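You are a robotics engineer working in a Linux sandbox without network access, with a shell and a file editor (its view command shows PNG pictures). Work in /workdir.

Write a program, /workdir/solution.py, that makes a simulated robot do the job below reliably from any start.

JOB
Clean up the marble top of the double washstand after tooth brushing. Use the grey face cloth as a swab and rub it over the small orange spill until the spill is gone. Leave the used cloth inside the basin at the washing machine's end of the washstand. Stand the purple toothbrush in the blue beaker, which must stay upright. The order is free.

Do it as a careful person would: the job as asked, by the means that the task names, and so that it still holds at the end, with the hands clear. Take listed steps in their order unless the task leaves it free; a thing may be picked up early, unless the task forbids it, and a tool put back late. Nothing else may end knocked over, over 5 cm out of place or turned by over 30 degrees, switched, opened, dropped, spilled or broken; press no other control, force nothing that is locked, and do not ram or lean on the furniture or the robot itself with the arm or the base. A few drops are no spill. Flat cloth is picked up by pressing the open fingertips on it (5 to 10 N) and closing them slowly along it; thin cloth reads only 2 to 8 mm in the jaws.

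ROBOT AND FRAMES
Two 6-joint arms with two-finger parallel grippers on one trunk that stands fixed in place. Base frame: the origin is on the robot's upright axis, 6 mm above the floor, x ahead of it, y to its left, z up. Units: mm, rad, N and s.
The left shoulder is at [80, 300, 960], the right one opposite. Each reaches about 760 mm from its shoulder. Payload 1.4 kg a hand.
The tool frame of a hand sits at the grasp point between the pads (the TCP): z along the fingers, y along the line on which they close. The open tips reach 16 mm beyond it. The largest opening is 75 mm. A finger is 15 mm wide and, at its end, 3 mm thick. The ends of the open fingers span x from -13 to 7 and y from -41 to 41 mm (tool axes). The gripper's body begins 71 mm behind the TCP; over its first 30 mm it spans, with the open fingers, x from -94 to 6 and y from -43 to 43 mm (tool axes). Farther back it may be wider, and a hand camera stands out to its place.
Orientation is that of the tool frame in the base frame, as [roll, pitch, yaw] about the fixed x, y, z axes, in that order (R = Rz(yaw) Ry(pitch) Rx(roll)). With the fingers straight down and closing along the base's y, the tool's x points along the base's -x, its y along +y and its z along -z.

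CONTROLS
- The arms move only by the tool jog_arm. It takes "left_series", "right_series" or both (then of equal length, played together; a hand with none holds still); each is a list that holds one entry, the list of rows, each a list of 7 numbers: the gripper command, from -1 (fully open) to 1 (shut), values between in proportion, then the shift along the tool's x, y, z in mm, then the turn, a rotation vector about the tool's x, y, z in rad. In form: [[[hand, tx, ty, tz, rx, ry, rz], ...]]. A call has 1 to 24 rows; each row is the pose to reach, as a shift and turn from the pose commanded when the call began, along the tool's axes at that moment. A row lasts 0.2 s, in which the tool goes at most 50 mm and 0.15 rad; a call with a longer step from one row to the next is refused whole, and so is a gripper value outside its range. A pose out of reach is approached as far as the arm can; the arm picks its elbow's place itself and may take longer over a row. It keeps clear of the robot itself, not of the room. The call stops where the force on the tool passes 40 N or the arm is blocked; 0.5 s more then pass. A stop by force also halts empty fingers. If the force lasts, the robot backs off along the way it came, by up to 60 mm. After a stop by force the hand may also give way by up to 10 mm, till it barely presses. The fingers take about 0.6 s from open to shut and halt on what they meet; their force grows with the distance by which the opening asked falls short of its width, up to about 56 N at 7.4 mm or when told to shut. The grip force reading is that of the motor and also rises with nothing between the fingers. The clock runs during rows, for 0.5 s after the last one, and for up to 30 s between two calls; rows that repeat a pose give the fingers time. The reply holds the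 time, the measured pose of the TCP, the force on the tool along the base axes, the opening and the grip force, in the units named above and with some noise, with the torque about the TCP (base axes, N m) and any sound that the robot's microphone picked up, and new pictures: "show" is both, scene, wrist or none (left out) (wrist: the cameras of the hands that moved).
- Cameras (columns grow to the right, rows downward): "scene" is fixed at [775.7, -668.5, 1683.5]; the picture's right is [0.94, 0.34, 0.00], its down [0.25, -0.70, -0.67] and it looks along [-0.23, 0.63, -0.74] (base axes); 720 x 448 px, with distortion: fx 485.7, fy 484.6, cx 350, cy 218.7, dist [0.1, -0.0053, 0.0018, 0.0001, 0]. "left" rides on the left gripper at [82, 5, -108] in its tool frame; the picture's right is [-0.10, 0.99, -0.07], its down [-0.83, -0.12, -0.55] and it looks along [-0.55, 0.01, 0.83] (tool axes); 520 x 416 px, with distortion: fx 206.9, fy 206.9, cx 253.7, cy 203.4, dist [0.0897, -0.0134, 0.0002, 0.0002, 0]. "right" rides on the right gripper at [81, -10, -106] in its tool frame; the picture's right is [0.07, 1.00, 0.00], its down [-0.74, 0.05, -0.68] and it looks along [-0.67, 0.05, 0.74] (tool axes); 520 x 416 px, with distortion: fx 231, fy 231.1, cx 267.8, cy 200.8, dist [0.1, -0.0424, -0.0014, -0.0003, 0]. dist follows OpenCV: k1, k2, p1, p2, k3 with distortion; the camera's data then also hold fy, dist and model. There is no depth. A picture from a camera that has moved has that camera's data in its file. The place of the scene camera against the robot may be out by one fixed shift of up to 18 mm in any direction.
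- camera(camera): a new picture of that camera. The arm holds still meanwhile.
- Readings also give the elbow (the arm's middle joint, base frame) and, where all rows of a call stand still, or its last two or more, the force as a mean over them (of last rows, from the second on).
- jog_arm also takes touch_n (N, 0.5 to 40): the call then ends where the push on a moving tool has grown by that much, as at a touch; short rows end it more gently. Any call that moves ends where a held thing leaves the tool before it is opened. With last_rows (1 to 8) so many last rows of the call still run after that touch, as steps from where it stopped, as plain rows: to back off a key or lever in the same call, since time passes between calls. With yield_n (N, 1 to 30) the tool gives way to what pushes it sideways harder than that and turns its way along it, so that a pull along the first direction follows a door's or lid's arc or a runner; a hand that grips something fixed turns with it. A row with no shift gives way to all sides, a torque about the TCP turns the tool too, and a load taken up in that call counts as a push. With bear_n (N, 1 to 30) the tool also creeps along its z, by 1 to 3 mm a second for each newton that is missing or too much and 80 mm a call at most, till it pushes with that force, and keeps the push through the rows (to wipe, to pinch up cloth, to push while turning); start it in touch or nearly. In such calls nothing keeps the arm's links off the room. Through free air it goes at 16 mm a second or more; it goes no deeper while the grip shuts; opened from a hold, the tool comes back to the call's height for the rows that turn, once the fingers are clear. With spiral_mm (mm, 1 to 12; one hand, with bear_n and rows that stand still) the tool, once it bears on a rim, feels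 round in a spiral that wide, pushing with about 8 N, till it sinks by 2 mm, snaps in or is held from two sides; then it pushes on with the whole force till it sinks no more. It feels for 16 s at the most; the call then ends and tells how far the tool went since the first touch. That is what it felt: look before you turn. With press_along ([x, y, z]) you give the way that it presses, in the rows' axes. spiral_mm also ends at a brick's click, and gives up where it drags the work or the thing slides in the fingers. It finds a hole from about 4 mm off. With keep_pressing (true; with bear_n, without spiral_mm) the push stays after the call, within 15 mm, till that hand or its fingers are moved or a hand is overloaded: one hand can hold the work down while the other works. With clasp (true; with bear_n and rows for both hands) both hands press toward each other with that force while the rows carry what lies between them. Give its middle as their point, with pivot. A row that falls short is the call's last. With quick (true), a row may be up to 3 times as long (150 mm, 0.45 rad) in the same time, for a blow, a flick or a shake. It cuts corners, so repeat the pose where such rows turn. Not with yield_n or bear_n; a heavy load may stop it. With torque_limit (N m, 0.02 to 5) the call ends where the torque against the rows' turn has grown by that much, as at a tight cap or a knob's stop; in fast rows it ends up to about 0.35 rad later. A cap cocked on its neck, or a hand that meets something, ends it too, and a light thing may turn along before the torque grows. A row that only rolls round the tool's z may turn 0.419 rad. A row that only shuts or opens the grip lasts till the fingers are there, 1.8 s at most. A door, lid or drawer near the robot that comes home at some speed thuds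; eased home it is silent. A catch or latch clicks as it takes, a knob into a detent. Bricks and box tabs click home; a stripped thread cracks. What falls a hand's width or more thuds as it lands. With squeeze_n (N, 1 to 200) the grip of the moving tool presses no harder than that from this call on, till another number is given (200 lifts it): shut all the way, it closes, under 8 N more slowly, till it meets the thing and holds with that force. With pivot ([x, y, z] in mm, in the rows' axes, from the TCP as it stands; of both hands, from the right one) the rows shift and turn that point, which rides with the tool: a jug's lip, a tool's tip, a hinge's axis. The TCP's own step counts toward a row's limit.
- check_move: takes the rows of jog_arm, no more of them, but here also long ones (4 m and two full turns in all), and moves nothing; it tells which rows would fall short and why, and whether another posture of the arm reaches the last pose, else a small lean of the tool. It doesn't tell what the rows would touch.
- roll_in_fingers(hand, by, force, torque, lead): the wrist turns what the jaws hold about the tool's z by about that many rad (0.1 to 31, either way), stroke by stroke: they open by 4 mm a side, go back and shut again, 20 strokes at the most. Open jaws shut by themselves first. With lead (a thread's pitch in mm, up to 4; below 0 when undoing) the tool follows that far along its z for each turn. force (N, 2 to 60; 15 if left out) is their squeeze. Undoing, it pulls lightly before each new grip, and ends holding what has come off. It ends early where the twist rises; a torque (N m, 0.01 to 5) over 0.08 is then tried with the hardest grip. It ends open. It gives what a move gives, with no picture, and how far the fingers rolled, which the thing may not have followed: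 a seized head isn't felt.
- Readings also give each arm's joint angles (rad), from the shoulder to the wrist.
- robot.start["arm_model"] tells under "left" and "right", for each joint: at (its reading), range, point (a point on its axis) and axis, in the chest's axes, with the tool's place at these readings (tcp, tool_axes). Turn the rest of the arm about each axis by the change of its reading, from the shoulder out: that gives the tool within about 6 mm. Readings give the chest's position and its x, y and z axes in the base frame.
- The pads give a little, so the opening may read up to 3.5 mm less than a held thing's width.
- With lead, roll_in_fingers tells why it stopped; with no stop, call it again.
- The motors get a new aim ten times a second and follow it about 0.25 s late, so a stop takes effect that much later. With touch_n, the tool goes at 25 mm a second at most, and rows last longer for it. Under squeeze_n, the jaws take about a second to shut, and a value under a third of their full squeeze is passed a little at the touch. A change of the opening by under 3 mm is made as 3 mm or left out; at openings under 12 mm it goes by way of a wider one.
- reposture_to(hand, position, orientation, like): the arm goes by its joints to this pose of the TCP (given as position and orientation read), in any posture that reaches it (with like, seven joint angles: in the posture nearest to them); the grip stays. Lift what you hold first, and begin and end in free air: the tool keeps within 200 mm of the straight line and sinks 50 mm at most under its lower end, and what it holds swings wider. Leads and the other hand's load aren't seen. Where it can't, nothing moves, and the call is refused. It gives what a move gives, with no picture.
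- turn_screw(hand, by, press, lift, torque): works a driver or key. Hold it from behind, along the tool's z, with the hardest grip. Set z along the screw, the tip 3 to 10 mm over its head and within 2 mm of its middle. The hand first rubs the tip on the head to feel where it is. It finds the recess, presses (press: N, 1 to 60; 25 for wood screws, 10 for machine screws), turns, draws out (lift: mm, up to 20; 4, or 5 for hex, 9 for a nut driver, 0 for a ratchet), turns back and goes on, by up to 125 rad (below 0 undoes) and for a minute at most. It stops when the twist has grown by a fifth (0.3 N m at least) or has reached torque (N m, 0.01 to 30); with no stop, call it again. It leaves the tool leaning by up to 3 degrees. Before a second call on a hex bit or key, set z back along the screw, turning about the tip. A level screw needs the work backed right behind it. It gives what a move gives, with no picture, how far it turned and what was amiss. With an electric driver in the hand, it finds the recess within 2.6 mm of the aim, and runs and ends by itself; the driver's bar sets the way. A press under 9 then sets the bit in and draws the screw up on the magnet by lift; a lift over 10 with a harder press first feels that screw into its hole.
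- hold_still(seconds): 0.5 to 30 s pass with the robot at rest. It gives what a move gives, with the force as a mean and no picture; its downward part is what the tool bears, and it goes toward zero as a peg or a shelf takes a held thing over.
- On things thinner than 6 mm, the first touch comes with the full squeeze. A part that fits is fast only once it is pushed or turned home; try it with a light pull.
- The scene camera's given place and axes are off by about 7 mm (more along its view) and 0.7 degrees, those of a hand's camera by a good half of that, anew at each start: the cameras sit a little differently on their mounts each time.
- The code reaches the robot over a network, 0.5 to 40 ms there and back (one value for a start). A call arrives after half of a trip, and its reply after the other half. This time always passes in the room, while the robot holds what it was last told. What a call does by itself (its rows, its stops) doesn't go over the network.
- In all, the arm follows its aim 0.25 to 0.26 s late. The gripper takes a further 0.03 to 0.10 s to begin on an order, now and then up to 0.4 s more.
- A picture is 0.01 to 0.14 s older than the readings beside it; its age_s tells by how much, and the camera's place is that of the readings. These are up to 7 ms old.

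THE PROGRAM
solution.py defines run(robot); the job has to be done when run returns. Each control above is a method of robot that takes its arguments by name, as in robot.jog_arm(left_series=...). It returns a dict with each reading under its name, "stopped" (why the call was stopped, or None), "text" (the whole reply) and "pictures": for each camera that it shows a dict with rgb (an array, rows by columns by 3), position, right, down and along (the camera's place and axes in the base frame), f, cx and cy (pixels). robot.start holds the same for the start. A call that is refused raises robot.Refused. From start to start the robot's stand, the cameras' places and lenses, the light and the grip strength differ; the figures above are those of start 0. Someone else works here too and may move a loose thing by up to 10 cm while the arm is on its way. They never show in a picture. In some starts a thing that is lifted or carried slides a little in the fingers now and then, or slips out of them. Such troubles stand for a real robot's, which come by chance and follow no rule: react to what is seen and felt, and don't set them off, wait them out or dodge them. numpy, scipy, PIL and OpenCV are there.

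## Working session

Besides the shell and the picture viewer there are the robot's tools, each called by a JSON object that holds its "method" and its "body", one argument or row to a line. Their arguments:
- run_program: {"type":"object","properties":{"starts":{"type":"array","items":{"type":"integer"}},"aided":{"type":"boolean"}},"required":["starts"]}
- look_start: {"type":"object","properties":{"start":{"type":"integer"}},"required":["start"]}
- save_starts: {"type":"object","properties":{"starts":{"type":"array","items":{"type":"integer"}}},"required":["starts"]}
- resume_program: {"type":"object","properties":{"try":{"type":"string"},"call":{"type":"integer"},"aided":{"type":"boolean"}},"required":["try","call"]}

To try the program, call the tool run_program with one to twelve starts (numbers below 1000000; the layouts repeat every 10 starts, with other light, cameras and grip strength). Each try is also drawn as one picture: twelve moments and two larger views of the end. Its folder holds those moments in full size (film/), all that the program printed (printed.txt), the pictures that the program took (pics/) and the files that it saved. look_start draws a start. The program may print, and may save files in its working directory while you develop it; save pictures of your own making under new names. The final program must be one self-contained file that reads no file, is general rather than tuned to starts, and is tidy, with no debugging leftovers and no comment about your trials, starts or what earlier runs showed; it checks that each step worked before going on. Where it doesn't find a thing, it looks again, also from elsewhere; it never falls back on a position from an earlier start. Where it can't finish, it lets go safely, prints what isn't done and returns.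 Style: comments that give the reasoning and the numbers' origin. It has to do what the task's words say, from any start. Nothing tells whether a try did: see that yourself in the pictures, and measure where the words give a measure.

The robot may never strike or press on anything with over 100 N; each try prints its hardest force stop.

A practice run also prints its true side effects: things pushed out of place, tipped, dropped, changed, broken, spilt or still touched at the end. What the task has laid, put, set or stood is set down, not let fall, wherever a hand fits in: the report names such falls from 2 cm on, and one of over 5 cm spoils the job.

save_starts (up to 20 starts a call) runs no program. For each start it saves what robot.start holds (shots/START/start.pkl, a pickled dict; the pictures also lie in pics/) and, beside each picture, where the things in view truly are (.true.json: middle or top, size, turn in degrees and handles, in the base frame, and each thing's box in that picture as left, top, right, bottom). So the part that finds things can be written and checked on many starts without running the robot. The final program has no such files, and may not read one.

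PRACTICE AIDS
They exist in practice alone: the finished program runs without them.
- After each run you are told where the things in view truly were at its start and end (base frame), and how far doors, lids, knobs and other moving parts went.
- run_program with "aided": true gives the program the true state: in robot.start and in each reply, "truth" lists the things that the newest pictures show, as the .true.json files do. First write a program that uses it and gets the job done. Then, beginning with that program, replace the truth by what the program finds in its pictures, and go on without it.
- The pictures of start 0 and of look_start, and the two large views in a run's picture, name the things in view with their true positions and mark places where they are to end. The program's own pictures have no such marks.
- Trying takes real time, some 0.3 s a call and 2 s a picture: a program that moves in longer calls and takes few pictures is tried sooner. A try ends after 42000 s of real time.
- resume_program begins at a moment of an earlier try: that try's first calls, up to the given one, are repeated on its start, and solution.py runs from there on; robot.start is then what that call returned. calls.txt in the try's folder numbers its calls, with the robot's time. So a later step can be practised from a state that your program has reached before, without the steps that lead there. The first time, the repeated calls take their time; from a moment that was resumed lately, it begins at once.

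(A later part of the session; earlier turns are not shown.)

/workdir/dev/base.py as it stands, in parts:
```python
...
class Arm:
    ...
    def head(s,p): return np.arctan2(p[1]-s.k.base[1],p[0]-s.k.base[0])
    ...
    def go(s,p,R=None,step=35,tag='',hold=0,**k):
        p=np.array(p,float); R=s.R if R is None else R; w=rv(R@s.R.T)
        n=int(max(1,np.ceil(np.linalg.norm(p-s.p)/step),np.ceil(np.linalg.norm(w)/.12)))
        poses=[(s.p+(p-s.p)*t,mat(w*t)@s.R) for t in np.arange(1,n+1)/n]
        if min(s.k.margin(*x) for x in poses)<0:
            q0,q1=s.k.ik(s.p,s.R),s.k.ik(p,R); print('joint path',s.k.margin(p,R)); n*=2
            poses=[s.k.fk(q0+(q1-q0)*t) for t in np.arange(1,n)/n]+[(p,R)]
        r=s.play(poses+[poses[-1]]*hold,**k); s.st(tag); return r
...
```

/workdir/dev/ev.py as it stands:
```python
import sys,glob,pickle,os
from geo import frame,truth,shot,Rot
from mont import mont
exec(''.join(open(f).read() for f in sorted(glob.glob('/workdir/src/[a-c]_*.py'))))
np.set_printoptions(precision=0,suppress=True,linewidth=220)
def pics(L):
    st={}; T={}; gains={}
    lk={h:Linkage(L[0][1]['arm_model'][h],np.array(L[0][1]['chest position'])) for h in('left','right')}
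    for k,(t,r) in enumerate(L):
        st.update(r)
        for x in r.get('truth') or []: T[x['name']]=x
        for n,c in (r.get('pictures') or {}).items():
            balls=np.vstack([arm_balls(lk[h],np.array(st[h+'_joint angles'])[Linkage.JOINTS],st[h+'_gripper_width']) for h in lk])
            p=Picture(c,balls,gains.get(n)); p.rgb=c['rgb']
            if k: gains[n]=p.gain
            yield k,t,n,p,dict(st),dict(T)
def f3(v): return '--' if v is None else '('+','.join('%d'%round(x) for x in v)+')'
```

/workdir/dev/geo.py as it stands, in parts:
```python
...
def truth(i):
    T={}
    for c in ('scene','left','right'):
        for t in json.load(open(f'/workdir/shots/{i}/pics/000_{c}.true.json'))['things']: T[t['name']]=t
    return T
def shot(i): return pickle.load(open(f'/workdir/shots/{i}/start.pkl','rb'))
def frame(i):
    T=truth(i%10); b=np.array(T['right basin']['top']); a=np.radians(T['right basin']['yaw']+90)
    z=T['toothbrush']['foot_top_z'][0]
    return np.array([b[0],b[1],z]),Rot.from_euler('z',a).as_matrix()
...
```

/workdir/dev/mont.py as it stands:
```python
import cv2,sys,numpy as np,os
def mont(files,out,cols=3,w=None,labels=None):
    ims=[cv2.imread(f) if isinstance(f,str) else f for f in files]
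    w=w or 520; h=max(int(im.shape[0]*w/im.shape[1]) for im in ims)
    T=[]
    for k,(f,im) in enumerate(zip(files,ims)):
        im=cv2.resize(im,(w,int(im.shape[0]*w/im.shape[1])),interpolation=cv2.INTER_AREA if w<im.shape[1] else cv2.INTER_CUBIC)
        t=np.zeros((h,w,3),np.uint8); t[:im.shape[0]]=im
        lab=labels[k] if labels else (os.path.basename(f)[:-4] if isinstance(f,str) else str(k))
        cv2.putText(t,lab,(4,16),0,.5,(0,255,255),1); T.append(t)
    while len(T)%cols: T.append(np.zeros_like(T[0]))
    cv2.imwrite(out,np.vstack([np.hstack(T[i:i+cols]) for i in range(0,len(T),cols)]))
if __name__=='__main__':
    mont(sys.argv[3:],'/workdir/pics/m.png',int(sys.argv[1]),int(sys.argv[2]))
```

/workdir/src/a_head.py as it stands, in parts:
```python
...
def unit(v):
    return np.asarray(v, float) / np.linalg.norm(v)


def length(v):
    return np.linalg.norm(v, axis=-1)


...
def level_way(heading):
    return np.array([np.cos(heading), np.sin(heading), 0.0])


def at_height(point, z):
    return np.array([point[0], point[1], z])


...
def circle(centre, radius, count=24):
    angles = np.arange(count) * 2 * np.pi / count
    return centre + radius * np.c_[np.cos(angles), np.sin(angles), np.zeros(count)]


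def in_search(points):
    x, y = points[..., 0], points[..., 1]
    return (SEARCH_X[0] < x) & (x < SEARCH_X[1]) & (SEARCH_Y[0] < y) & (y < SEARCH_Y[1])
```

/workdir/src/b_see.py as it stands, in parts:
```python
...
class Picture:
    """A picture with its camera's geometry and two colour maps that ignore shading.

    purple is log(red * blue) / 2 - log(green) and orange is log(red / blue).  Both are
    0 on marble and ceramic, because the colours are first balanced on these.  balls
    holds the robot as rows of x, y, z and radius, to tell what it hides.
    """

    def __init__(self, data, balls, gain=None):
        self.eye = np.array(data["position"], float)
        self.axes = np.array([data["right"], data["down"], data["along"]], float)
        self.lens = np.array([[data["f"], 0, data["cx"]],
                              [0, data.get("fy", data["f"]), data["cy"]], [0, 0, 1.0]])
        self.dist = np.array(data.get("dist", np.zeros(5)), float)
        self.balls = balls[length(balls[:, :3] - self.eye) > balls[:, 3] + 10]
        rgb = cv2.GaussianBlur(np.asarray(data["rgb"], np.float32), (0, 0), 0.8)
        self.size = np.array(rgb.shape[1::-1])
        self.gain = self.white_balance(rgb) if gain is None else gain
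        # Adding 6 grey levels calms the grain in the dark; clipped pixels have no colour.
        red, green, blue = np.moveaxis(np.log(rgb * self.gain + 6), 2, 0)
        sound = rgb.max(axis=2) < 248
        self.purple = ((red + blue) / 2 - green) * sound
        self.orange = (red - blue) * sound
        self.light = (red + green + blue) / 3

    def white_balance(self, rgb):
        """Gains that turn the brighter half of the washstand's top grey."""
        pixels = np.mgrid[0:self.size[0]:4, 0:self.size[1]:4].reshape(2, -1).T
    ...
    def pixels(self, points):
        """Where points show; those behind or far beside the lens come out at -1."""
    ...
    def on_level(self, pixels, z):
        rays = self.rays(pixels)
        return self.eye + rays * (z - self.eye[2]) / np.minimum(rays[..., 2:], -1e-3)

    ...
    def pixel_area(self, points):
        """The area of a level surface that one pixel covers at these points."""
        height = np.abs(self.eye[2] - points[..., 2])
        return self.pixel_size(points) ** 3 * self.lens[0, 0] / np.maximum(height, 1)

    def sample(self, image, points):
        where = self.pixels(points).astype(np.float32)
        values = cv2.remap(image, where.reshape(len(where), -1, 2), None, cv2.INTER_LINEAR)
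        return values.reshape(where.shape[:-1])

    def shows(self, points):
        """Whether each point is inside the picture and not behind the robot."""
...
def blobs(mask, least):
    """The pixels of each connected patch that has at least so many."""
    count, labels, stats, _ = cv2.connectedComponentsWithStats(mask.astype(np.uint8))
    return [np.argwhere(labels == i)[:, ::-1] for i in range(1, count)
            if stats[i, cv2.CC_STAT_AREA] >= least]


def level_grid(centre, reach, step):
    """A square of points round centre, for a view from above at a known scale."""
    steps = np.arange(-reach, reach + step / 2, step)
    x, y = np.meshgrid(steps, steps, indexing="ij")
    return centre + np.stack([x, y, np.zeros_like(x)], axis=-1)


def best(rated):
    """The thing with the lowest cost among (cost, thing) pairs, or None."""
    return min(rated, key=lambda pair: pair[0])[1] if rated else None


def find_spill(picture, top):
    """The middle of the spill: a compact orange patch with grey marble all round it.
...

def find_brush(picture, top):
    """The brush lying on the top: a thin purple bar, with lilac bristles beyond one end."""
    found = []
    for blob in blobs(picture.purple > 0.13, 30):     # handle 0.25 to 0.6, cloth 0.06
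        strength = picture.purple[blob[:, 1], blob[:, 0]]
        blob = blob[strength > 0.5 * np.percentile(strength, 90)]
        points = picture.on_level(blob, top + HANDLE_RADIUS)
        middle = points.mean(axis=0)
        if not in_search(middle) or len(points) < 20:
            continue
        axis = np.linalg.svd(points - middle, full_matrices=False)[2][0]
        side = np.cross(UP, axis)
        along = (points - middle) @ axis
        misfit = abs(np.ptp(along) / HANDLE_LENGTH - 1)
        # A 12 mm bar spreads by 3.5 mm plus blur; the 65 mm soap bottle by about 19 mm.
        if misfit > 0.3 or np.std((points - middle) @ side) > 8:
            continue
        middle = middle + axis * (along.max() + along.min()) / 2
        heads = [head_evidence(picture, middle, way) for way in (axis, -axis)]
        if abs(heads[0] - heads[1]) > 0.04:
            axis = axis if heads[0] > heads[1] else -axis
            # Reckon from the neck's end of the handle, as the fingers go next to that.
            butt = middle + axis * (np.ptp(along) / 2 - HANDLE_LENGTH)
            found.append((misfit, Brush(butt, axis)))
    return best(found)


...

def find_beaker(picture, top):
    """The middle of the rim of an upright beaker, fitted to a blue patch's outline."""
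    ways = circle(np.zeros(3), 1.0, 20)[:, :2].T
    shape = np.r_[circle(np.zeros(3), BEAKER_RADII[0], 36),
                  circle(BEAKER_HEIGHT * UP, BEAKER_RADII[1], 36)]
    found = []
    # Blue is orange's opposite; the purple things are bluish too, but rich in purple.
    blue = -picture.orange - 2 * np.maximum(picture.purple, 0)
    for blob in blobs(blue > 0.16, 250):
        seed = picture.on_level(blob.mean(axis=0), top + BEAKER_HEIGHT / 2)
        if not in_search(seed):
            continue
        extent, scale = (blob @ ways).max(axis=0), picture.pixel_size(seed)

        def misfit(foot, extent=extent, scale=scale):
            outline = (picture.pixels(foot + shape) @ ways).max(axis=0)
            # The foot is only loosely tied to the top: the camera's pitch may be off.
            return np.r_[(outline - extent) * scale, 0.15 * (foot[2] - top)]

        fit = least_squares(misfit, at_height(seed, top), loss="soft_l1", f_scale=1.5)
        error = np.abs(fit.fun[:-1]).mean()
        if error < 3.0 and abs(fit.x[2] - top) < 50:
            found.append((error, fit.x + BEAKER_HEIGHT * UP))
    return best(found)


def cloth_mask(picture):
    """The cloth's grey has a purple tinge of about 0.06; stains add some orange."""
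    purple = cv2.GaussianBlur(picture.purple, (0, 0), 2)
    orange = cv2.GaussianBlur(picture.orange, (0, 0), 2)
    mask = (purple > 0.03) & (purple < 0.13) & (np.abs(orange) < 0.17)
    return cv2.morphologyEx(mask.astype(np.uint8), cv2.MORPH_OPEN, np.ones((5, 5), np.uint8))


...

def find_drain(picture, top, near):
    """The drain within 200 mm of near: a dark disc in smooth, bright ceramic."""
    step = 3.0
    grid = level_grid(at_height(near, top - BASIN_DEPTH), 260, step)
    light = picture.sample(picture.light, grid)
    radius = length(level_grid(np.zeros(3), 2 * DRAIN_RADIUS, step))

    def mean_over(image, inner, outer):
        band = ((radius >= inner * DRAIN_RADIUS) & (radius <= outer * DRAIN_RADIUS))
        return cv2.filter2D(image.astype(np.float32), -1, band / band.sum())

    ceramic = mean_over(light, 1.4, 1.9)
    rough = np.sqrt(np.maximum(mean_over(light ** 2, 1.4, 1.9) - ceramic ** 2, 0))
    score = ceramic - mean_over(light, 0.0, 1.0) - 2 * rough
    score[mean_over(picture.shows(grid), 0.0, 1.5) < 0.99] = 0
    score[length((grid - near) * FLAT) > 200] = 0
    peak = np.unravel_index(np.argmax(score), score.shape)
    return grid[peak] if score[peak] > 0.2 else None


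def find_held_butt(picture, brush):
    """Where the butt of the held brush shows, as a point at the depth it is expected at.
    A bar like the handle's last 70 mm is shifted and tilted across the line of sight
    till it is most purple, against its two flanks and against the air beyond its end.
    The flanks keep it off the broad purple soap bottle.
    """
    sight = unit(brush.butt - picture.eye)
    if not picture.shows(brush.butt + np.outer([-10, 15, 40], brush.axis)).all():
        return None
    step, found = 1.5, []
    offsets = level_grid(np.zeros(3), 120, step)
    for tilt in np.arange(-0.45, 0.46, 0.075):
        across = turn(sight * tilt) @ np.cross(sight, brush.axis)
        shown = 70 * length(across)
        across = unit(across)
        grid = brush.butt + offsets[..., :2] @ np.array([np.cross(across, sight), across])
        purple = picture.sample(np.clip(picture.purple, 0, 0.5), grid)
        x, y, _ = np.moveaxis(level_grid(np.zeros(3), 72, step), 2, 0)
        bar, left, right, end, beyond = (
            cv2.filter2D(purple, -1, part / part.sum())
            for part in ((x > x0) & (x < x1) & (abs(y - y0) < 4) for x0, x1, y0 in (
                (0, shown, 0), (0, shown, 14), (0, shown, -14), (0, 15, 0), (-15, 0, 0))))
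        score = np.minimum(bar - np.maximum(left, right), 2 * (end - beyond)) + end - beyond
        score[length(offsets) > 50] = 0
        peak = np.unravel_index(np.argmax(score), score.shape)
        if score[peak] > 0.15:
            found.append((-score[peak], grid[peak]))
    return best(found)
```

View /workdir/pics/m.png

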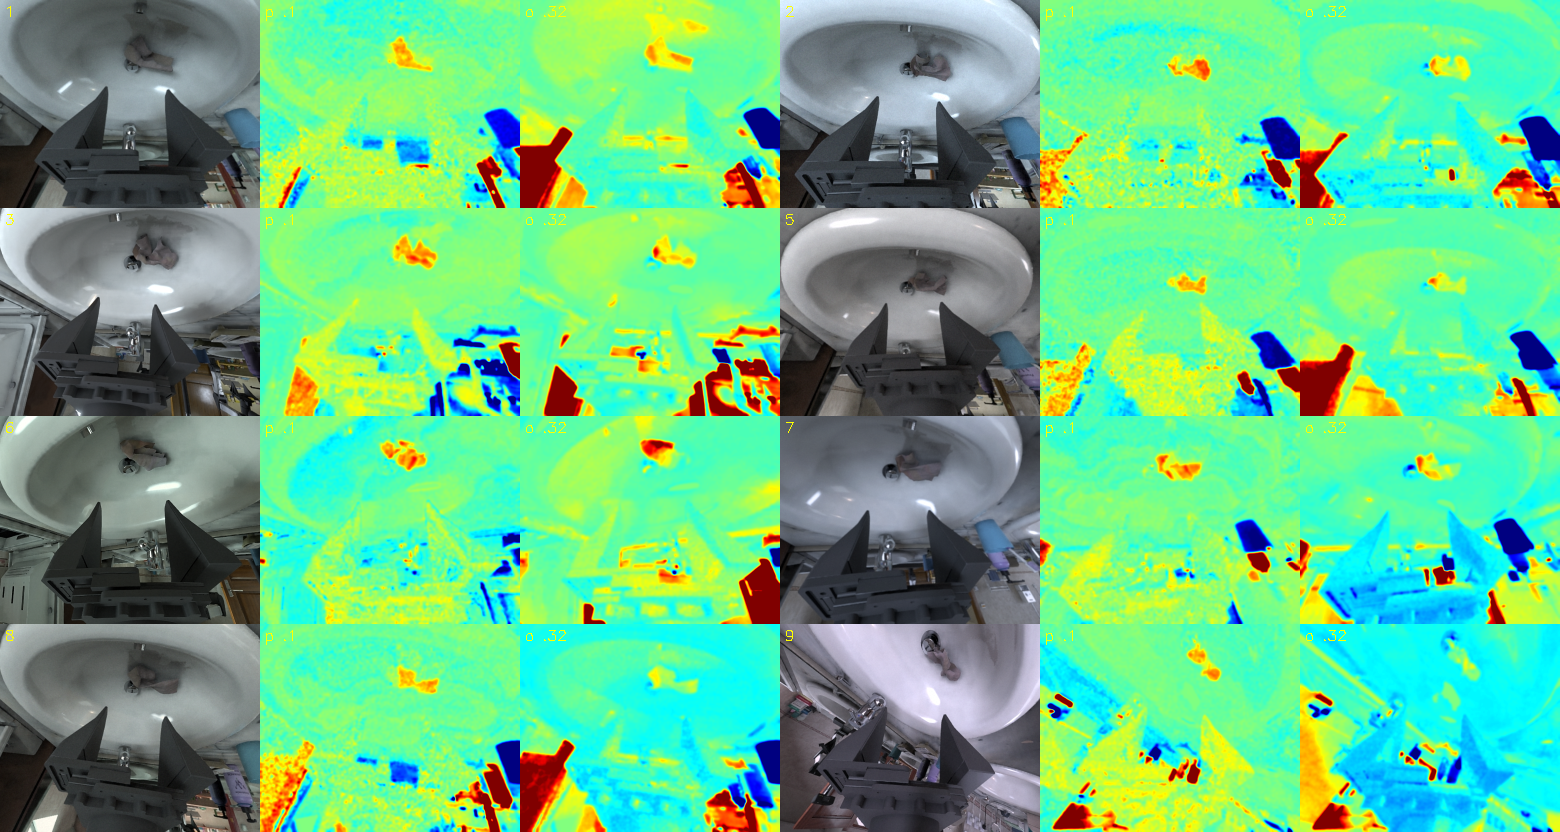

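```bash
cd /workdir/dev && cat > t8.py <<'EOF'
from ev import *
for f in sorted(glob.glob('/workdir/runs/00[5-7]_*/log.pkl')):
    L=pickle.load(open(f,'rb'))
    for k,(t,r) in enumerate(L):
        if r.get('stopped') or any('reach' in x for x in r): print(f[-18:],k,r.get('stopped'),[(x,r[x]) for x in r if 'reach' in x],[L[j][1].get('right_gripper_width') for j in (k-1,k,min(k+1,len(L)-1))])
print(set(x for t,r in L for x in r))
print(L[20][1]['text'][:900])
for f in sorted(glob.glob('/workdir/runs/007_*/log.pkl')):
    L=pickle.load(open(f,'rb')); print([(k,r[x]) for k,(t,r) in enumerate(L) for x in r if 'sound' in x])
EOF
python3 t8.py; grep -n -A6 -B3 "left the" ../runs/007_start9/out.txt | cut -c1-230 | head -40
```

```text
005_start0/log.pkl 77 None [('right hand out of reach, approached as far as the arm can', 'row 14 (row 14: the arm would meet the other arm; short by 9.0 mm and 0.052 rad)')] [2.3, 2.0, None]
005_start0/log.pkl 81 None [('right hand out of reach, approached as far as the arm can', 'row 1 (row 1: the arm would meet the other arm; short by 13.0 mm and 0.07 rad)')] [None, 2.0, 2.0]
005_start0/log.pkl 82 None [('right hand out of reach, approached as far as the arm can', 'row 1 (row 1: the arm would meet the other arm; short by 7.0 mm and 0.0 rad)')] [2.0, 2.0, 2.0]
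005_start0/log.pkl 83 None [('right hand out of reach, approached as far as the arm can', 'row 1 (row 1: the arm would meet the other arm; short by 9.0 mm and 0.0 rad)')] [2.0, 2.0, None]
006_start0/log.pkl 78 None [('left hand out of reach, approached as far as the arm can', 'row 13 (row 13: joint 4 at its end (1 is at the shoulder); short by 5.0 mm and 0.052 rad)')] [2.0, 2.0, 2.0]
007_start9/log.pkl 61 stopped in row 9 (right hand): the held thing left the tool; the commanded pose is now the measured one [] [74.8, 7.0, 4.2]
007_start9/log.pkl 152 None [('right hand out of reach, approached as far as the arm can', "row 8 (row 8: the arm can't take that pose from this posture; short by 2.0 mm and 0.052 rad)")] [75.0, 75.0, None]
{'right_position', 'left_gripper_width', 'chest position', 'left_elbow', 'right_wrist_torque', "left joints allow a turn about the tool's z of", 'right_gripper_width', 'left_mean force', "right joints allow a turn about the tool's z of", 'pictures', 'right_joint angles', 'stopped in row 9 (right hand)', 'right hand out of reach, approached as far as the arm can', 'left_wrist_torque', 'right_contact_force', 'right_orientation', 'time', 'text', 'left_grip_force', 'stopped', 'left_joint angles', 'chest axes', 'left_contact_force', 'right_grip_force', 'taken', 'left_orientation', 'left_position', 'right_elbow', 'right_mean force', 'truth', 'arm_model'}
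time: 18.5
left_position: [414.8, 109.5, 886.2]
left_orientation: [3.133, -0.264, 1.541]
left_contact_force: [0.5, -1.5, 5.7]
left_mean force: [1.07, -1.75, 6.07]
left_wrist_torque: [-0.12, 0.0, -0.08]
left_gripper_width: 5.1
left_grip_force: 57.6
left_joint angles: [0.667, 0.792, 0.0, 1.166, 1.335, 1.787, -0.918]
left_elbow: [222.9, 171.1, 1146.1]
right_position: [303.0, -330.8, 1077.2]
right_orientation: [-3.135, 0.34, 3.136]
right_contact_force: [0.1, 2.2, -1.9]
right_mean force: [-0.2, 1.24, -2.18]
right_wrist_torque: [-0.03, -0.02, -0.05]
right_gripper_width: 75.0
right_grip_force: 0.2
right_joint angles: [-0.127, -0.175, 0.0, 1.587, 1.393, 1.536, -0.115]
right_elbow: [34.0, -296.8, 1220.0]
left joints allow a turn about the tool's z of: [1.047, -3.142]
chest position: [-0.2, 0.0, 960.0]
chest axes: [[1.0, 0.0, 0.0001], [0.0, 1.0, 0.0], [-0.0001, 0.0, 1.0]]
[]
[]
[]
[]
[]
[]
[]
[]
51-[58] touch r t 60.6 p [ 427.7 -235.6  887.6] e [1.7 0.7 8.6] [ 0.1 -0.8  0.2] F [0.8, 1.1, 4.7] [1.53, 0.65, 5.75] w 75.0 
52-[59] touch r t 61.7 p [ 427.7 -235.6  887.2] e [ 1.7  0.7 16.2] [ 0.1 -0.8  0.2] F [5.6, 1.3, 9.7] [5.75, 1.6, 10.15] w 74.8 
53-[60]  r t 62.9 p [ 427.9 -235.7  886.9] e [ 1.9  0.6 21.9] [ 0.1 -1.1  0.2] F [6.5, 1.0, 11.6] [6.19, 1.56, 12.54] w 74.8 
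54:[61] grip r t 76.5 p [ 426.9 -243.   889.1] e [ 0.9 -6.7 24.1] [-1.3 -1.4  0.2] F [1.0, -0.1, 2.4] [3.08, 0.59, 10.59] w 7.0 stopped in row 9 (right hand): the held thing left the tool; the commanded pose is now the
55-   cloth [ 6.1  2.  -9.1] [[76.0, 15.0, -4.0], [-8.0, -44.0, -18.0], [7.0, -23.0, -17.0], [19.0, 45.0, -18.0]] 0.29
56-[62]  r t 77.4 p [ 425.7 -247.1  927.9] e [-1.2 -4.1 13.8] [-1.4 -0.5 -0.1] F [-1.1, -0.1, -3.8]  w 4.2 
57-[63]  r t 78.7 p [ 426.6 -240.9 1036.6] e [-2.4 -4.7 17.6] [-1.1 -1.1 -0.8] F [0.3, -0.5, -0.1]  w 4.2 
58-   cloth [ 10.4   2.9 -11.6] [[66.0, 26.0, -5.0], [18.0, -21.0, -52.0], [18.0, -16.0, -25.0], [35.0, 32.0, -33.0]] 0.19
59-[65]  l t 80.5 p [ 305.6  167.6 1141.9] e [ 0.5  1.5 -2.7] [ 0.4 -0.1 -0.4] F [-1.5, 1.7, -2.9]  w 74.8 
60-lean 0.39
```

```bash
cd /workdir && python3 - <<'EOF'
import re
s=open('src/b_see.py').read()
a=s.index('def find_brush('); b=s.index('def find_beaker(')
s=s[:a]+'''def find_handle(picture, top):
    """Butt and neck end of the lying brush's handle: a thin purple bar with a head."""
    found = []
    for blob in blobs(picture.purple > 0.13, 30):     # handle 0.25 to 0.6, cloth 0.06
        cut_off = blob.min() == 0 or (blob == picture.size - 1).any()
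        strength = picture.purple[blob[:, 1], blob[:, 0]]
        points = picture.on_level(blob[strength > 0.5 * np.percentile(strength, 90)],
                                  top + HANDLE_RADIUS)
        middle = points.mean(axis=0)
        if not in_search(middle) or len(points) < 20:
            continue
        axis = np.linalg.svd(points - middle, full_matrices=False)[2][0]
        along = (points - middle) @ axis
        excess = np.ptp(along) / HANDLE_LENGTH - 1
        # A 12 mm bar spreads by 3.5 mm plus blur; the 65 mm soap bottle by about 19 mm.
        spread = np.std((points - middle) @ np.cross(UP, axis))
        if spread > 8 or not (-0.65 if cut_off else -0.3) < excess < 0.3:
            continue
        ends = middle + np.outer([along.min(), along.max()], axis)
        lead = head_evidence(picture, ends[1], axis) - head_evidence(picture, ends[0], -axis)
        if abs(lead) > 0.04:
            found.append((abs(excess), ends if lead > 0 else ends[::-1]))
    return best(found)


def head_evidence(picture, end, axis):
    """How clearly a pale neck and lilac bristles show beyond this end of a handle."""
    patch = level_grid(end + axis * (BRISTLES_AT - HANDLE_LENGTH) + 5 * UP, 16, 2)
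    lilac = np.percentile(picture.sample(picture.purple, patch), 90)
    along, across = np.meshgrid(np.arange(8, 40, 4), np.arange(-14, 15, 2), indexing="ij")
    strip = end + along[..., None] * axis + across[..., None] * np.cross(UP, axis)
    profile = picture.sample(picture.light, strip).mean(axis=0)
    ridge = profile[5:-5].max() - max(profile[:5].min(), profile[-5:].min())
    return min(lilac, 0.15) + 0.3 * np.clip(ridge, 0, 0.3)


def find_brush(picture, top):
    """The lying brush, reckoned from the handle's neck end, next to which the fingers go."""
    ends = find_handle(picture, top)
    if ends is None:
        return None
    axis = unit(ends[1] - ends[0])
    return Brush(ends[1] - HANDLE_LENGTH * axis, axis)


'''+s[b:]
s=s.replace('''        self.light = (red + green + blue) / 3
''','''        self.light = (red + green + blue) / 3
        # Blue is orange's opposite; the purple things are bluish too, and are taken out.
        self.blue = -self.orange - 2 * np.maximum(self.purple, 0)
''').replace('''    # Blue is orange's opposite; the purple things are bluish too, but rich in purple.
    blue = -picture.orange - 2 * np.maximum(picture.purple, 0)
    for blob in blobs(blue > 0.16, 250):''','''    for blob in blobs(picture.blue > 0.16, 250):''').replace("and two colour maps","and colour maps")
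a=s.index('def cloth_mask('); b=s.index('def find_drain(')
s=s[:a]+'''def holds_brush(picture, rim):
    """Whether a pale neck cuts into the blue of the beaker's mouth.

    A 6.5 mm neck that reaches a third of the way across covers 4 % of it.
    """
    mouth = level_grid(rim, 30, 1.5)
    mouth = mouth[length(mouth - rim) < 30]
    blue = picture.sample(picture.blue, mouth)
    return picture.shows(mouth).all() and np.mean(blue < np.percentile(blue, 75) / 2) > 0.04


def cloth_mask(picture):
    """The cloth's grey has a purple tinge of 0.06; stains trade some of it for orange.

    The blurred edges of truly purple things have that tinge too, and are left out.
    """
    purple = cv2.GaussianBlur(picture.purple, (0, 0), 2)
    orange = cv2.GaussianBlur(picture.orange, (0, 0), 2)
    mask = (purple + 0.1 * np.maximum(orange - 0.08, 0) > 0.03) & (orange > -0.17)
    mask &= (orange < 0.3) & (cv2.dilate(purple, np.ones((15, 15))) < 0.13)
    return cv2.morphologyEx(mask.astype(np.uint8), cv2.MORPH_OPEN, np.ones((5, 5)))


def find_cloth(picture, level):
    """The middle of the cloth, taken to lie at about that level."""
    found = []
    for blob in blobs(cloth_mask(picture), 150):
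        points = picture.on_level(blob, level)
        keep = picture.shows(points) & in_search(points)
        if keep.mean() < 0.4:
            continue
        areas = picture.pixel_area(points[keep])
        middle = np.average(points[keep], axis=0, weights=areas)
        spread = np.average(length(points[keep] - middle), weights=areas)
        # Spread out it covers 17000 mm2, crumpled as little as a tenth of that.
        if 1500 < areas.sum() < 30000 and spread < 75:
            tinge = np.median(picture.purple[blob[keep, 1], blob[keep, 0]])
            found.append((-min(areas.sum(), 8000) * (tinge - 0.03), middle))
    return best(found)


'''+s[b:]
s=s.replace('''def find_drain(picture, top, near):
    """The drain within 200 mm of near: a dark disc in smooth, bright ceramic."""
    step = 3.0
    grid = level_grid(at_height(near, top - BASIN_DEPTH), 260, step)''','''def find_drain(picture, top):
    """The drain of the basin at the washing machine's end: a dark disc in smooth ceramic.

    The robot faces the washstand from between its basins, with the machine on its right.
    """
    step = 3.0
    grid = level_grid(np.array([np.mean(SEARCH_X), SEARCH_Y[0] / 2, top - BASIN_DEPTH]),
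                      -SEARCH_Y[0] / 2, step)''').replace("    score[length((grid - near) * FLAT) > 200] = 0\n","    score[~in_search(grid)] = 0\n")
s=s.replace('''def find_handle(''','''def find_stains(picture, middle):
    """Offsets of what is still orange within 65 mm of middle; None if that is hidden."""
    grid = level_grid(middle, 65, 2)
    grid = grid[length(grid - middle) < 65]
    if not picture.shows(grid).all():
        return None
    orange = picture.sample(picture.orange, grid)
    marble = np.median(orange[length(grid - middle) > 45])
    return grid[orange > marble + 0.06] - middle      # three times the grain


def find_handle(''',1)
s=s.replace("offsets = level_grid(np.zeros(3), 120, step)","offsets = level_grid(np.zeros(3), 141, step)").replace("score[length(offsets) > 50] = 0","score[length(offsets) > 70] = 0")
open('src/b_see.py','w').write(s)
EOF
cd dev && cat > t6.py <<'EOF'
from ev import *
for f in sorted(glob.glob('/workdir/runs/007_*/log.pkl')):
    L=pickle.load(open(f,'rb')); i=int(f.split('start')[1].split('/')[0]); o,R=frame(i); T0=truth(i); top=o[2]
    S=o+R@[-138,357,0]; C=at_height(T0['rinsing beaker']['centre'],top+105); D=o+R@[20,0,-121]
    out={k:[] for k in('brush','cloth','drain','held','level','stain')}; ref={}
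    d=lambda a,b,n=2:f3(None if a is None else (a-b)[:n])
    for k,t,n,p,st,T in pics(L):
        tag=t[:6]+'.'+n[0];u=level_way(np.radians(T['toothbrush']['yaw'])); Bt=T['toothbrush']['centre']-91*u
        if t=='park': tag=n[0]
        if t in('brushview','hover','touch'):
            b=find_brush(p,top); out['brush'].append(tag+('--' if b is None else d(b.butt+128*b.axis,Bt+128*u)+'%d'%np.degrees(np.arctan2(np.cross(u,b.axis)[2],u@b.axis))))
        if t=='brushview':
            e=find_handle(p,865); out['level'].append('%.0f'%(p.eye[2]+(e[0,2]-p.eye[2])*HANDLE_LENGTH/length(e[1]-e[0])-6-top))
        if t=='held': h=n
        if t=='wiped':
            if ref.get(n) is None: ref[n]=find_spill(p,top)
            if ref[n] is not None: x=find_stains(p,ref[n]); out['stain'].append(n[0]+str(None if x is None else len(x)))
        if t in('park','clothview','clothhover','laid') and n!='left': out['cloth'].append(tag+d(find_cloth(p,top+12 if t!='laid' else top-110),T['grey face cloth']['centre']))
        if t in('park','basinview','spillview','stood'): out['drain'].append(tag+d(find_drain(p,top),D))
        if t=='over' and n!=h:
            tb=T['toothbrush']; a=np.radians(tb['tilt']); ax=level_way(np.radians(tb['yaw']))*abs(np.cos(a))+UP*np.sin(a); E=tb['centre']-91*ax
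            e=find_held_butt(p,Brush(E+[8,-8,8],unit(ax+[.05,0,0]))); c=find_beaker(p,top)
            if e is None or c is None: out['held'].append(tag+f3(e)+f3(c))
            else:
                s=unit(E-p.eye); P=np.eye(3)-np.outer(s,s); s2=unit(e-p.eye); P=np.eye(3)-np.outer(s2,s2); out['held'].append(tag+f3(P@((e-c)-(E-C))))
    print(i,' | '.join(k+' '+' '.join(v) for k,v in out.items()))
EOF
python3 t6.py
```

```text
1 brush brushv.l(6,-6)5 hover.l(-5,-4)4 touch.l(-6,-1)4 | cloth s(424,609) r(-6,-7) clothv.r(6,-3) clothh.r(0,0) laid.r(0,-21) laid.s(248,446) | drain s(-5,14) l-- r-- stood.l-- stood.s(-5,11) spillv.r-- basinv.r(1,-4) | held over.s(2,0,1) over.r(0,0,1) | level -1 | stain l795 s634 s106 s0 s0 s0 l0
2 brush brushv.l(-3,-14)0 hover.l(-5,-7)0 touch.l(-6,-5)0 | cloth s(8,16) r(-9,-2) clothv.r(4,-1) clothh.r(2,1) laid.r(10,31) laid.s(-1,56) | drain s(-4,12) l(-217,375) r-- stood.l-- stood.s(-4,12) spillv.r-- basinv.r(-4,0) | held over.s(1,2,2) over.r(1,-4,-2) | level -0 | stain l768 s678 sNone sNone sNone sNone l0
3 brush brushv.r(6,-8)0 hover.r(-2,-9)0 touch.r(-1,-7)0 | cloth s(-13,26) r(-13,-2) clothv.r(-2,1) clothh.r(1,2) laid.r(-10,11) laid.s(-15,70) | drain s(-19,22) l(-187,385) r-- stood.r-- stood.s(-19,22) spillv.r-- basinv.r(-13,1) | held over.s(1,1,1) over.l(0,3,-6) | level 1 | stain l903 s704 sNone sNone sNone sNone l0
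5 brush brushv.l(10,-6)1 hover.l(-1,-7)0 touch.l(0,-5)0 | cloth s(-3,21) r(31,-4) clothv.r(18,3) clothh.r(7,3) laid.r(56,25) laid.s(-10,32) | drain s(-4,12) l-- r-- stood.l(56,-63) stood.s(-4,12) spillv.r-- basinv.r(41,0) | held over.s(0,0,1) over.r(2,-3,0) | level -7 | stain l1121 s1001 sNone sNone sNone sNone l0
6 brush brushv.r(-8,2)-1 hover.r(1,1)0 touch.r(2,4)0 | cloth s(-17,-24) r(10,4) clothv.r(5,-2) clothh.r(3,-1) laid.r(17,11) laid.s(7,-17) | drain s(3,-2) l-- r(-18,13) stood.r-- stood.s(3,-2) spillv.r-- basinv.r(-6,7) | held over.s(0,0,0) over.l(5,5,2) | level 5 | stain l719 s835 s748 s150 s55 s34 l22
7 brush brushv.l(-14,2)-1 hover.l(-1,1)-1 touch.l(2,4)0 | cloth s(-13,-27) r(-47,-3) clothv.r(-9,-8) clothh.r(-7,-3) laid.r(-33,21) laid.s(-24,7) | drain s(-17,-12) l-- r-- stood.l-- stood.s(-17,-12) spillv.r-- basinv.r(-38,-3) | held over.s(5,0,-1) over.r(2,0,4) | level -7 | stain l766 s884 s442 s0 s0 s0 l0
8 brush brushv.l(-10,10)-1 hover.l(5,9)-1 touch.l(7,9)-1 | cloth s(153,-528) r(1,-7) clothv.r(8,-2) clothh.r(2,2) laid.r(13,49) laid.s-- | drain s-- l-- r-- stood.l-- stood.s-- spillv.r-- basinv.r(14,0) | held over.s(3,2,0) over.r(-3,1,-5) | level 6 | stain l589 s671 sNone sNone sNone sNone l0
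9 brush brushv.l(1,2)-1 hover.l(2,-4)0 touch.l(4,-3)0 | cloth s(-1,7) r(-2,0) clothv.r(7,3) clothh.r(10,3) laid.r-- laid.s(-5,18) | drain s(-4,3) l(-118,-78) r-- stood.l(5,3) stood.s(-4,3) spillv.r-- basinv.r(-13,-3) | held over.s(3,1,0) over.r(1,-2,0) | level -0 | stain l753 s649 sNone sNone sNone sNone l93
```

{"method": "save_starts", "body": {
  "starts": [20,21,22,23,24,25,26,27,28,29,30,31,32,33,34,35,36,37,38,39]
}}

```text
shots/20: start.pkl, pics/000_scene.true.json, pics/000_right.true.json, pics/000_left.true.json
shots/21: start.pkl, pics/000_scene.true.json, pics/000_right.true.json, pics/000_left.true.json
shots/22: start.pkl, pics/000_scene.true.json, pics/000_right.true.json, pics/000_left.true.json
shots/23: start.pkl, pics/000_scene.true.json, pics/000_right.true.json, pics/000_left.true.json
shots/24: start.pkl, pics/000_scene.true.json, pics/000_right.true.json, pics/000_left.true.json
shots/25: start.pkl, pics/000_scene.true.json, pics/000_right.true.json, pics/000_left.true.json
shots/26: start.pkl, pics/000_scene.true.json, pics/000_right.true.json, pics/000_left.true.json
shots/27: start.pkl, pics/000_scene.true.json, pics/000_right.true.json, pics/000_left.true.json
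shots/28: start.pkl, pics/000_scene.true.json, pics/000_right.true.json, pics/000_left.true.json
shots/29: start.pkl, pics/000_scene.true.json, pics/000_right.true.json, pics/000_left.true.json
shots/30: start.pkl, pics/000_scene.true.json, pics/000_right.true.json, pics/000_left.true.json
shots/31: start.pkl, pics/000_scene.true.json, pics/000_right.true.json, pics/000_left.true.json
shots/32: start.pkl, pics/000_scene.true.json, pics/000_right.true.json, pics/000_left.true.json
shots/33: start.pkl, pics/000_scene.true.json, pics/000_right.true.json, pics/000_left.true.json
shots/34: start.pkl, pics/000_scene.true.json, pics/000_right.true.json, pics/000_left.true.json
shots/35: start.pkl, pics/000_scene.true.json, pics/000_right.true.json, pics/000_left.true.json
shots/36: start.pkl, pics/000_scene.true.json, pics/000_right.true.json, pics/000_left.true.json
shots/37: start.pkl, pics/000_scene.true.json, pics/000_right.true.json, pics/000_left.true.json
shots/38: start.pkl, pics/000_scene.true.json, pics/000_right.true.json, pics/000_left.true.json
shots/39: start.pkl, pics/000_scene.true.json, pics/000_right.true.json, pics/000_left.true.json
```

```bash
cd /workdir/dev && cat > t9.py <<'EOF'
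from ev import *
ims=[];lab=[]
for i in range(40):
    s=shot(i); o,R=frame(i); T0=truth(i); top=865; o[2]=T0['rinsing beaker']['foot_top_z'][0]
    S=o+R@[-138,357,0]; C=at_height(T0['rinsing beaker']['centre'],o[2]+105); D=o+R@[20,0,-121]
    d=lambda a,b,n=2:f3(None if a is None else (a-b)[:n])
    for k,t,n,p,st,T in pics([('start',s)]):
        if n!='scene': continue
        b=find_brush(p,top); c=find_cloth(p,top+12); cc=T0.get('grey face cloth',truth(i%10)['grey face cloth'])['centre']
        print(i,'sp',d(find_spill(p,top),S),'br',d(None if b is None else b.butt+91*b.axis,T0['toothbrush']['centre']),'be',d(find_beaker(p,top),C,3),'cl',d(c,cc),'dr',d(find_drain(p,top),D))
        if c is None or length((c-cc)*FLAT)>70:
            im=p.rgb[...,::-1].copy(); im[cv2.morphologyEx(cloth_mask(p),cv2.MORPH_GRADIENT,np.ones((3,3)))>0]=(0,255,0)
            if c is not None: cv2.circle(im,tuple(map(int,p.pixels(c))),5,(0,0,255),-1)
            ims.append(im); lab.append(str(i))
mont(ims[:9],'/workdir/pics/m.png',3,500,lab)
EOF
python3 t9.py
```

```text
0 sp (3,8) br (-7,15) be (-3,4,17) cl (28,-6) dr (2,9)
1 sp (0,-8) br (-4,1) be (-5,3,-1) cl (425,601) dr (-5,2)
2 sp (2,1) br (1,9) be (-3,7,3) cl (13,5) dr (-4,9)
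3 sp (-25,44) br (-36,60) be (-22,15,15) cl (-18,34) dr (-19,28)
4 sp (3,4) br -- be (1,24,28) cl (69,-544) dr (0,13)
5 sp (-1,18) br (-14,26) be (-3,7,16) cl (14,15) dr (-1,9)
6 sp (8,-16) br (0,-8) be (3,0,6) cl (-3,-38) dr (3,-14)
7 sp (-7,-12) br (-16,-5) be (-12,3,18) cl (-10,-18) dr (88,204)
8 sp -- br (-11,20) be (-17,13,19) cl (229,-556) dr (-13,6)
9 sp (4,3) br (0,7) be (-2,-1,3) cl (-4,8) dr (-4,6)
10 sp (1,-12) br (-6,-8) be (-6,-14,13) cl (20,-22) dr (-4,-9)
11 sp (-1,-4) br (-4,2) be (-6,8,1) cl (2,4) dr (-8,8)
12 sp (-10,-12) br (-17,-4) be (-12,-7,7) cl (3,-13) dr (-7,-9)
13 sp -- br (-17,1) be (-23,-12,12) cl (490,512) dr (-4,-2)
14 sp (4,-38) br -- be (4,-21,21) cl (1,-42) dr (0,-41)
15 sp (-15,1) br (-26,7) be (-22,-3,15) cl (12,-2) dr (-19,0)
16 sp (-5,-16) br (-13,-9) be (-14,4,16) cl (-24,-33) dr (-12,-11)
17 sp (14,5) br (3,10) be (8,19,16) cl (15,6) dr (7,18)
18 sp (7,-6) br -- be (6,-8,11) cl (24,2) dr (5,-3)
19 sp (11,-19) br (0,-12) be (7,28,26) cl (204,-580) dr (11,-9)
20 sp (-2,-19) br (-10,-13) be (-7,-27,21) cl (19,-40) dr (-7,-9)
21 sp (-9,-46) br (-13,-35) be (-10,-22,14) cl (-23,-50) dr (-14,-52)
22 sp (-9,-21) br (-11,-16) be (-11,-16,7) cl (4,-24) dr (-10,-15)
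23 sp (38,10) br (25,19) be -- cl (24,5) dr (29,4)
24 sp (19,-11) br -- be (8,13,21) cl (24,-10) dr (18,-5)
25 sp (6,4) br (-3,10) be (2,-8,17) cl (19,8) dr (-1,0)
26 sp (1,17) br (-11,27) be (-1,-5,35) cl (-15,5) dr (0,7)
27 sp (10,3) br (-2,9) be (4,20,19) cl (12,7) dr (46,174)
28 sp -- br -- be (5,3,23) cl (20,1) dr (14,-3)
29 sp (31,24) br (23,32) be (7,-2,21) cl (38,0) dr (17,15)
30 sp (9,-1) br (1,4) be (0,-9,13) cl (23,-11) dr (2,-3)
31 sp (9,-16) br (7,-11) be (5,-19,7) cl (22,3) dr (4,-10)
32 sp (0,-2) br (-4,8) be (-5,-9,23) cl (9,-14) dr (-1,0)
33 sp -- br (-12,15) be (-31,-9,24) cl (-9,9) dr (-16,4)
34 sp (27,-21) br -- be (11,-2,7) cl (22,-11) dr (18,-8)
35 sp (23,-1) br -- be (10,8,14) cl (35,19) dr (14,15)
36 sp (35,25) br (-111,-560) be (21,1,26) cl (19,14) dr (30,16)
37 sp (17,6) br (9,9) be (6,7,2) cl (187,-504) dr (10,24)
38 sp -- br -- be (-22,17,17) cl (-13,35) dr (-16,21)
39 sp (13,-14) br (6,-7) be (4,-6,-3) cl (12,-6) dr (5,-9)
```

View /workdir/pics/m.png

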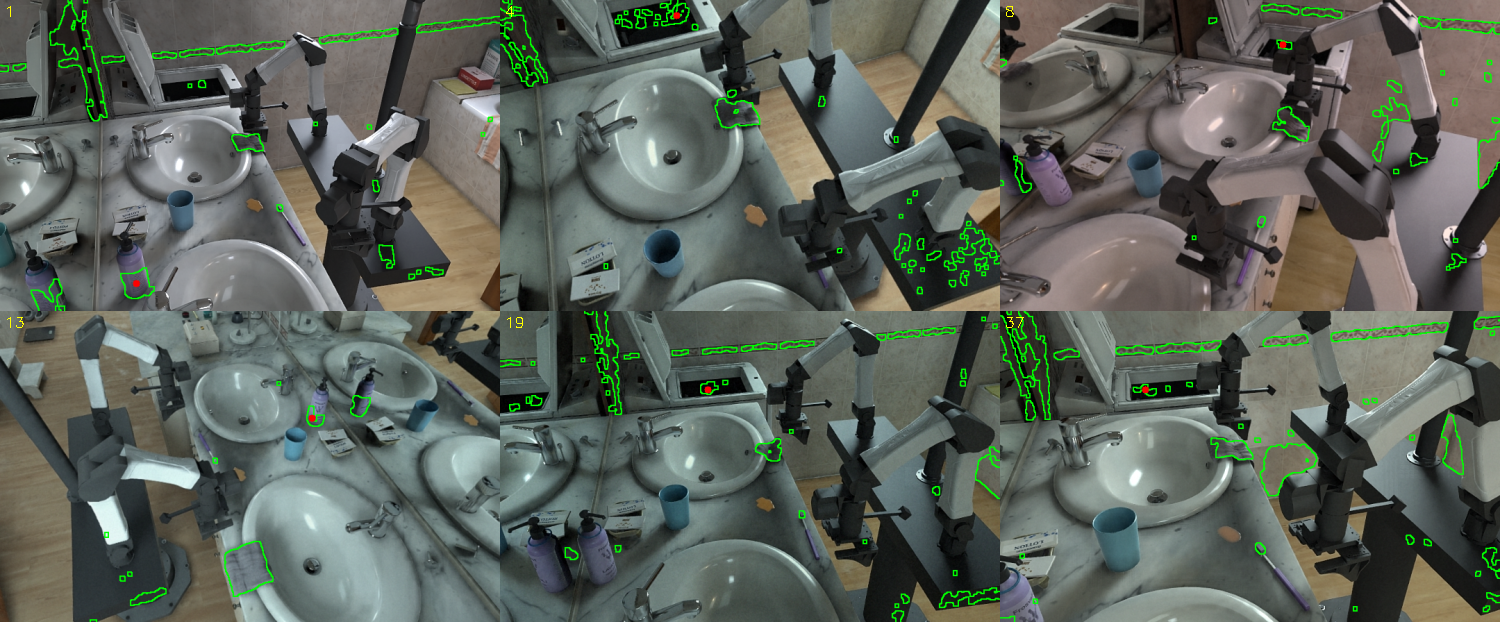

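```bash
cd /workdir/dev && cat > t8.py <<'EOF'
from ev import *
ims=[];lab=[]
for i in (7,27,36,23):
    s=shot(i); top=865
    for k,t,n,p,st,T in pics([('start',s)]):
        if n!='scene': continue
        im=p.rgb[...,::-1].copy(); b=find_brush(p,top)
        for c,col in ((find_drain(p,top),(0,0,255)),(None if b is None else b.butt,(255,0,255))):
            if c is not None: cv2.circle(im,tuple(map(int,p.pixels(c))),12,col,1)
        for m,col in ((p.blue>.16,(0,255,255)),(p.purple>.13,(0,255,0))): im[cv2.morphologyEx(m.astype(np.uint8),cv2.MORPH_GRADIENT,np.ones((2,2)))>0]=col
        ims.append(im); lab.append(str(i)+str(np.round(p.gain*100)))
mont(ims[:9],'/workdir/pics/m.png',2,660,lab)
EOF
python3 t8.py
```

```text
(no output)
```

View /workdir/pics/m.png

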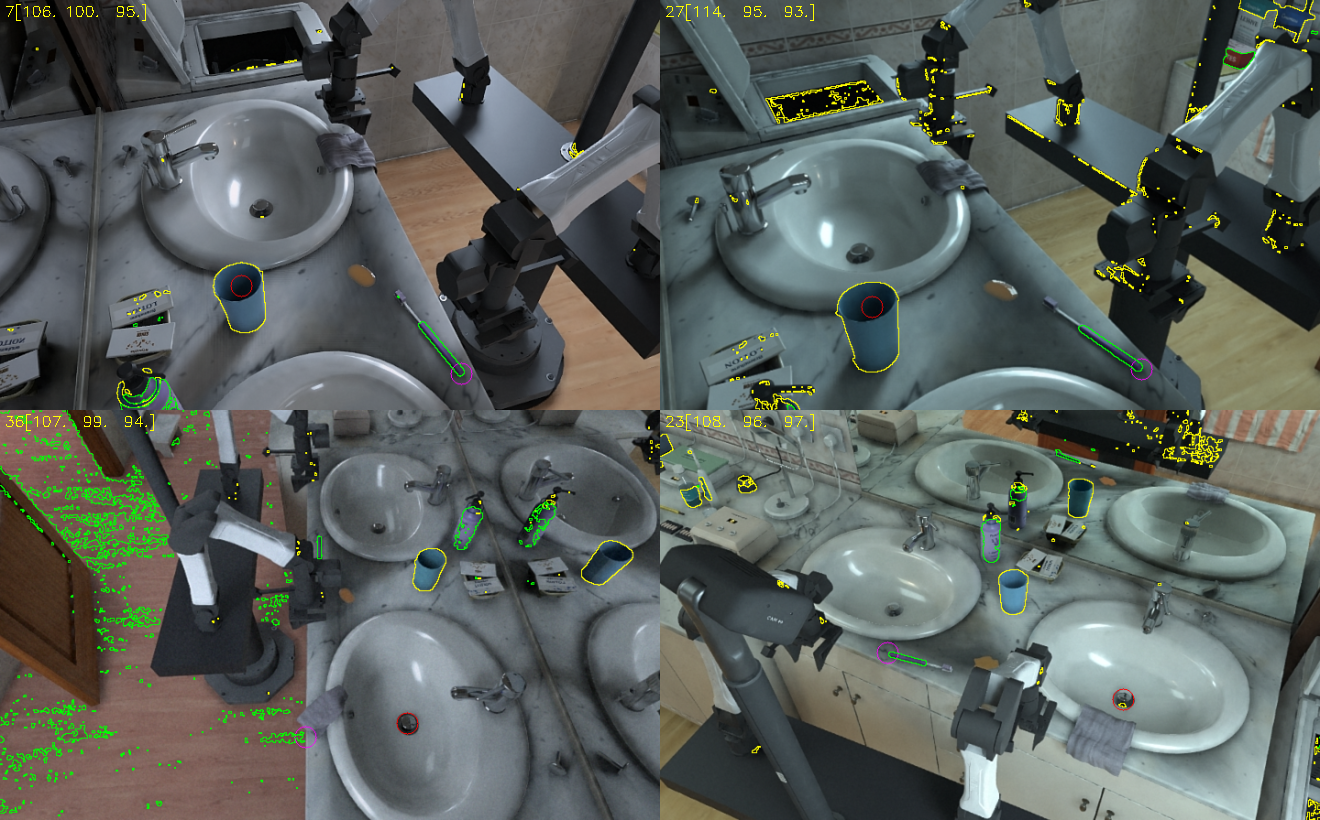

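```bash
cd /workdir && python3 - <<'EOF'
s=open('src/b_see.py').read()
s=s.replace('''    for blob in blobs(picture.purple > 0.13, 30):     # handle 0.25 to 0.6, cloth 0.06
''','''    # The handle has 0.25 to 0.6 of purple and the cloth 0.06; reddish wood is orange too.
    for blob in blobs((picture.purple > 0.13) & (picture.orange < 0.05), 30):
''')
s=s.replace("    score[~in_search(grid)] = 0\n","    score[mean_over(picture.blue, 0.0, 1.5) > 0.08] = 0       # the beaker's dark inside\n    score[~in_search(grid)] = 0\n")
a=s.index('def cloth_mask('); b=s.index('def find_drain(')
s=s[:a]+'''def cloth_mask(picture, used):
    """The cloth's grey has a purple tinge of 0.06; once used, it has orange stains.

    Left out are the blurred edges of truly purple things and the grain of black ones.
    """
    purple = cv2.GaussianBlur(picture.purple, (0, 0), 2)
    orange = cv2.GaussianBlur(picture.orange, (0, 0), 2)
    mask = purple + 0.1 * np.maximum(orange - 0.08, 0) > 0.03
    mask &= (orange > -0.17) & (orange < (0.3 if used else 0.1))
    mask &= cv2.dilate(purple * (orange < 0), np.ones((15, 15))) < 0.13
    mask &= picture.light > np.median(picture.light) - 1.2
    return cv2.morphologyEx(mask.astype(np.uint8), cv2.MORPH_OPEN, np.ones((5, 5)))


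def find_cloth(picture, level, used):
    """The middle of the cloth, taken to lie at about that level."""
    found = []
    for blob in blobs(cloth_mask(picture, used), 150):
        points = picture.on_level(blob, level)
        keep = picture.shows(points) & in_search(points)
        if keep.mean() < 0.4:
            continue
        areas = picture.pixel_area(points[keep])
        middle = np.average(points[keep], axis=0, weights=areas)
        spread = np.average(length(points[keep] - middle), weights=areas)
        tinge = np.median(picture.purple[blob[keep, 1], blob[keep, 0]])
        # Spread out it covers 17000 mm2, crumpled as little as a tenth of that.
        if 1500 < areas.sum() < 30000 and spread < 75:
            print('   ',f3(middle),'%.0f %.3f %.3f'%(areas.sum(),tinge,np.median(picture.orange[blob[keep, 1], blob[keep, 0]])),end='')#DBG
            found.append((-min(areas.sum(), 8000) * (tinge - 0.03), middle))
    return best(found)


'''+s[b:]
s=s.replace("        if error < 3.0 and abs(fit.x[2] - top) < 50:","        print('  fit %.1f %.0f'%(error,fit.x[2]-top),end='')#DBG\n        if error < 3.0 and abs(fit.x[2] - top) < 50:")
open('src/b_see.py','w').write(s)
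EOF
cd dev; sed -i 's/find_cloth(p,top+12)/find_cloth(p,top+12,False)/; s/cloth_mask(p)/cloth_mask(p,False)/; s/^mont/if ims: mont/' t9.py; python3 t9.py | sed -E 's/ sp .* br / br /; s/ be .* cl / cl /; s/ +/ /g'
```

```text
 (468,-321,877) 8962 0.056 -0.054 fit 0.5 11Traceback (most recent call last):
  File "/workdir/dev/t9.py", line 10, in <module>
    print(i,'sp',d(find_spill(p,top),S),'br',d(None if b is None else b.butt+91*b.axis,T0['toothbrush']['centre']),'be',d(find_beaker(p,top),C,3),'cl',d(c,cc),'dr',d(find_drain(p,top),D))
                                                                                                                                                                      ~~~~~~~~~~^^^^^^^
  File "<string>", line 360, in find_drain
IndexError: boolean index did not match indexed array along axis 0; size of axis is 284 but size of corresponding boolean axis is 448
```

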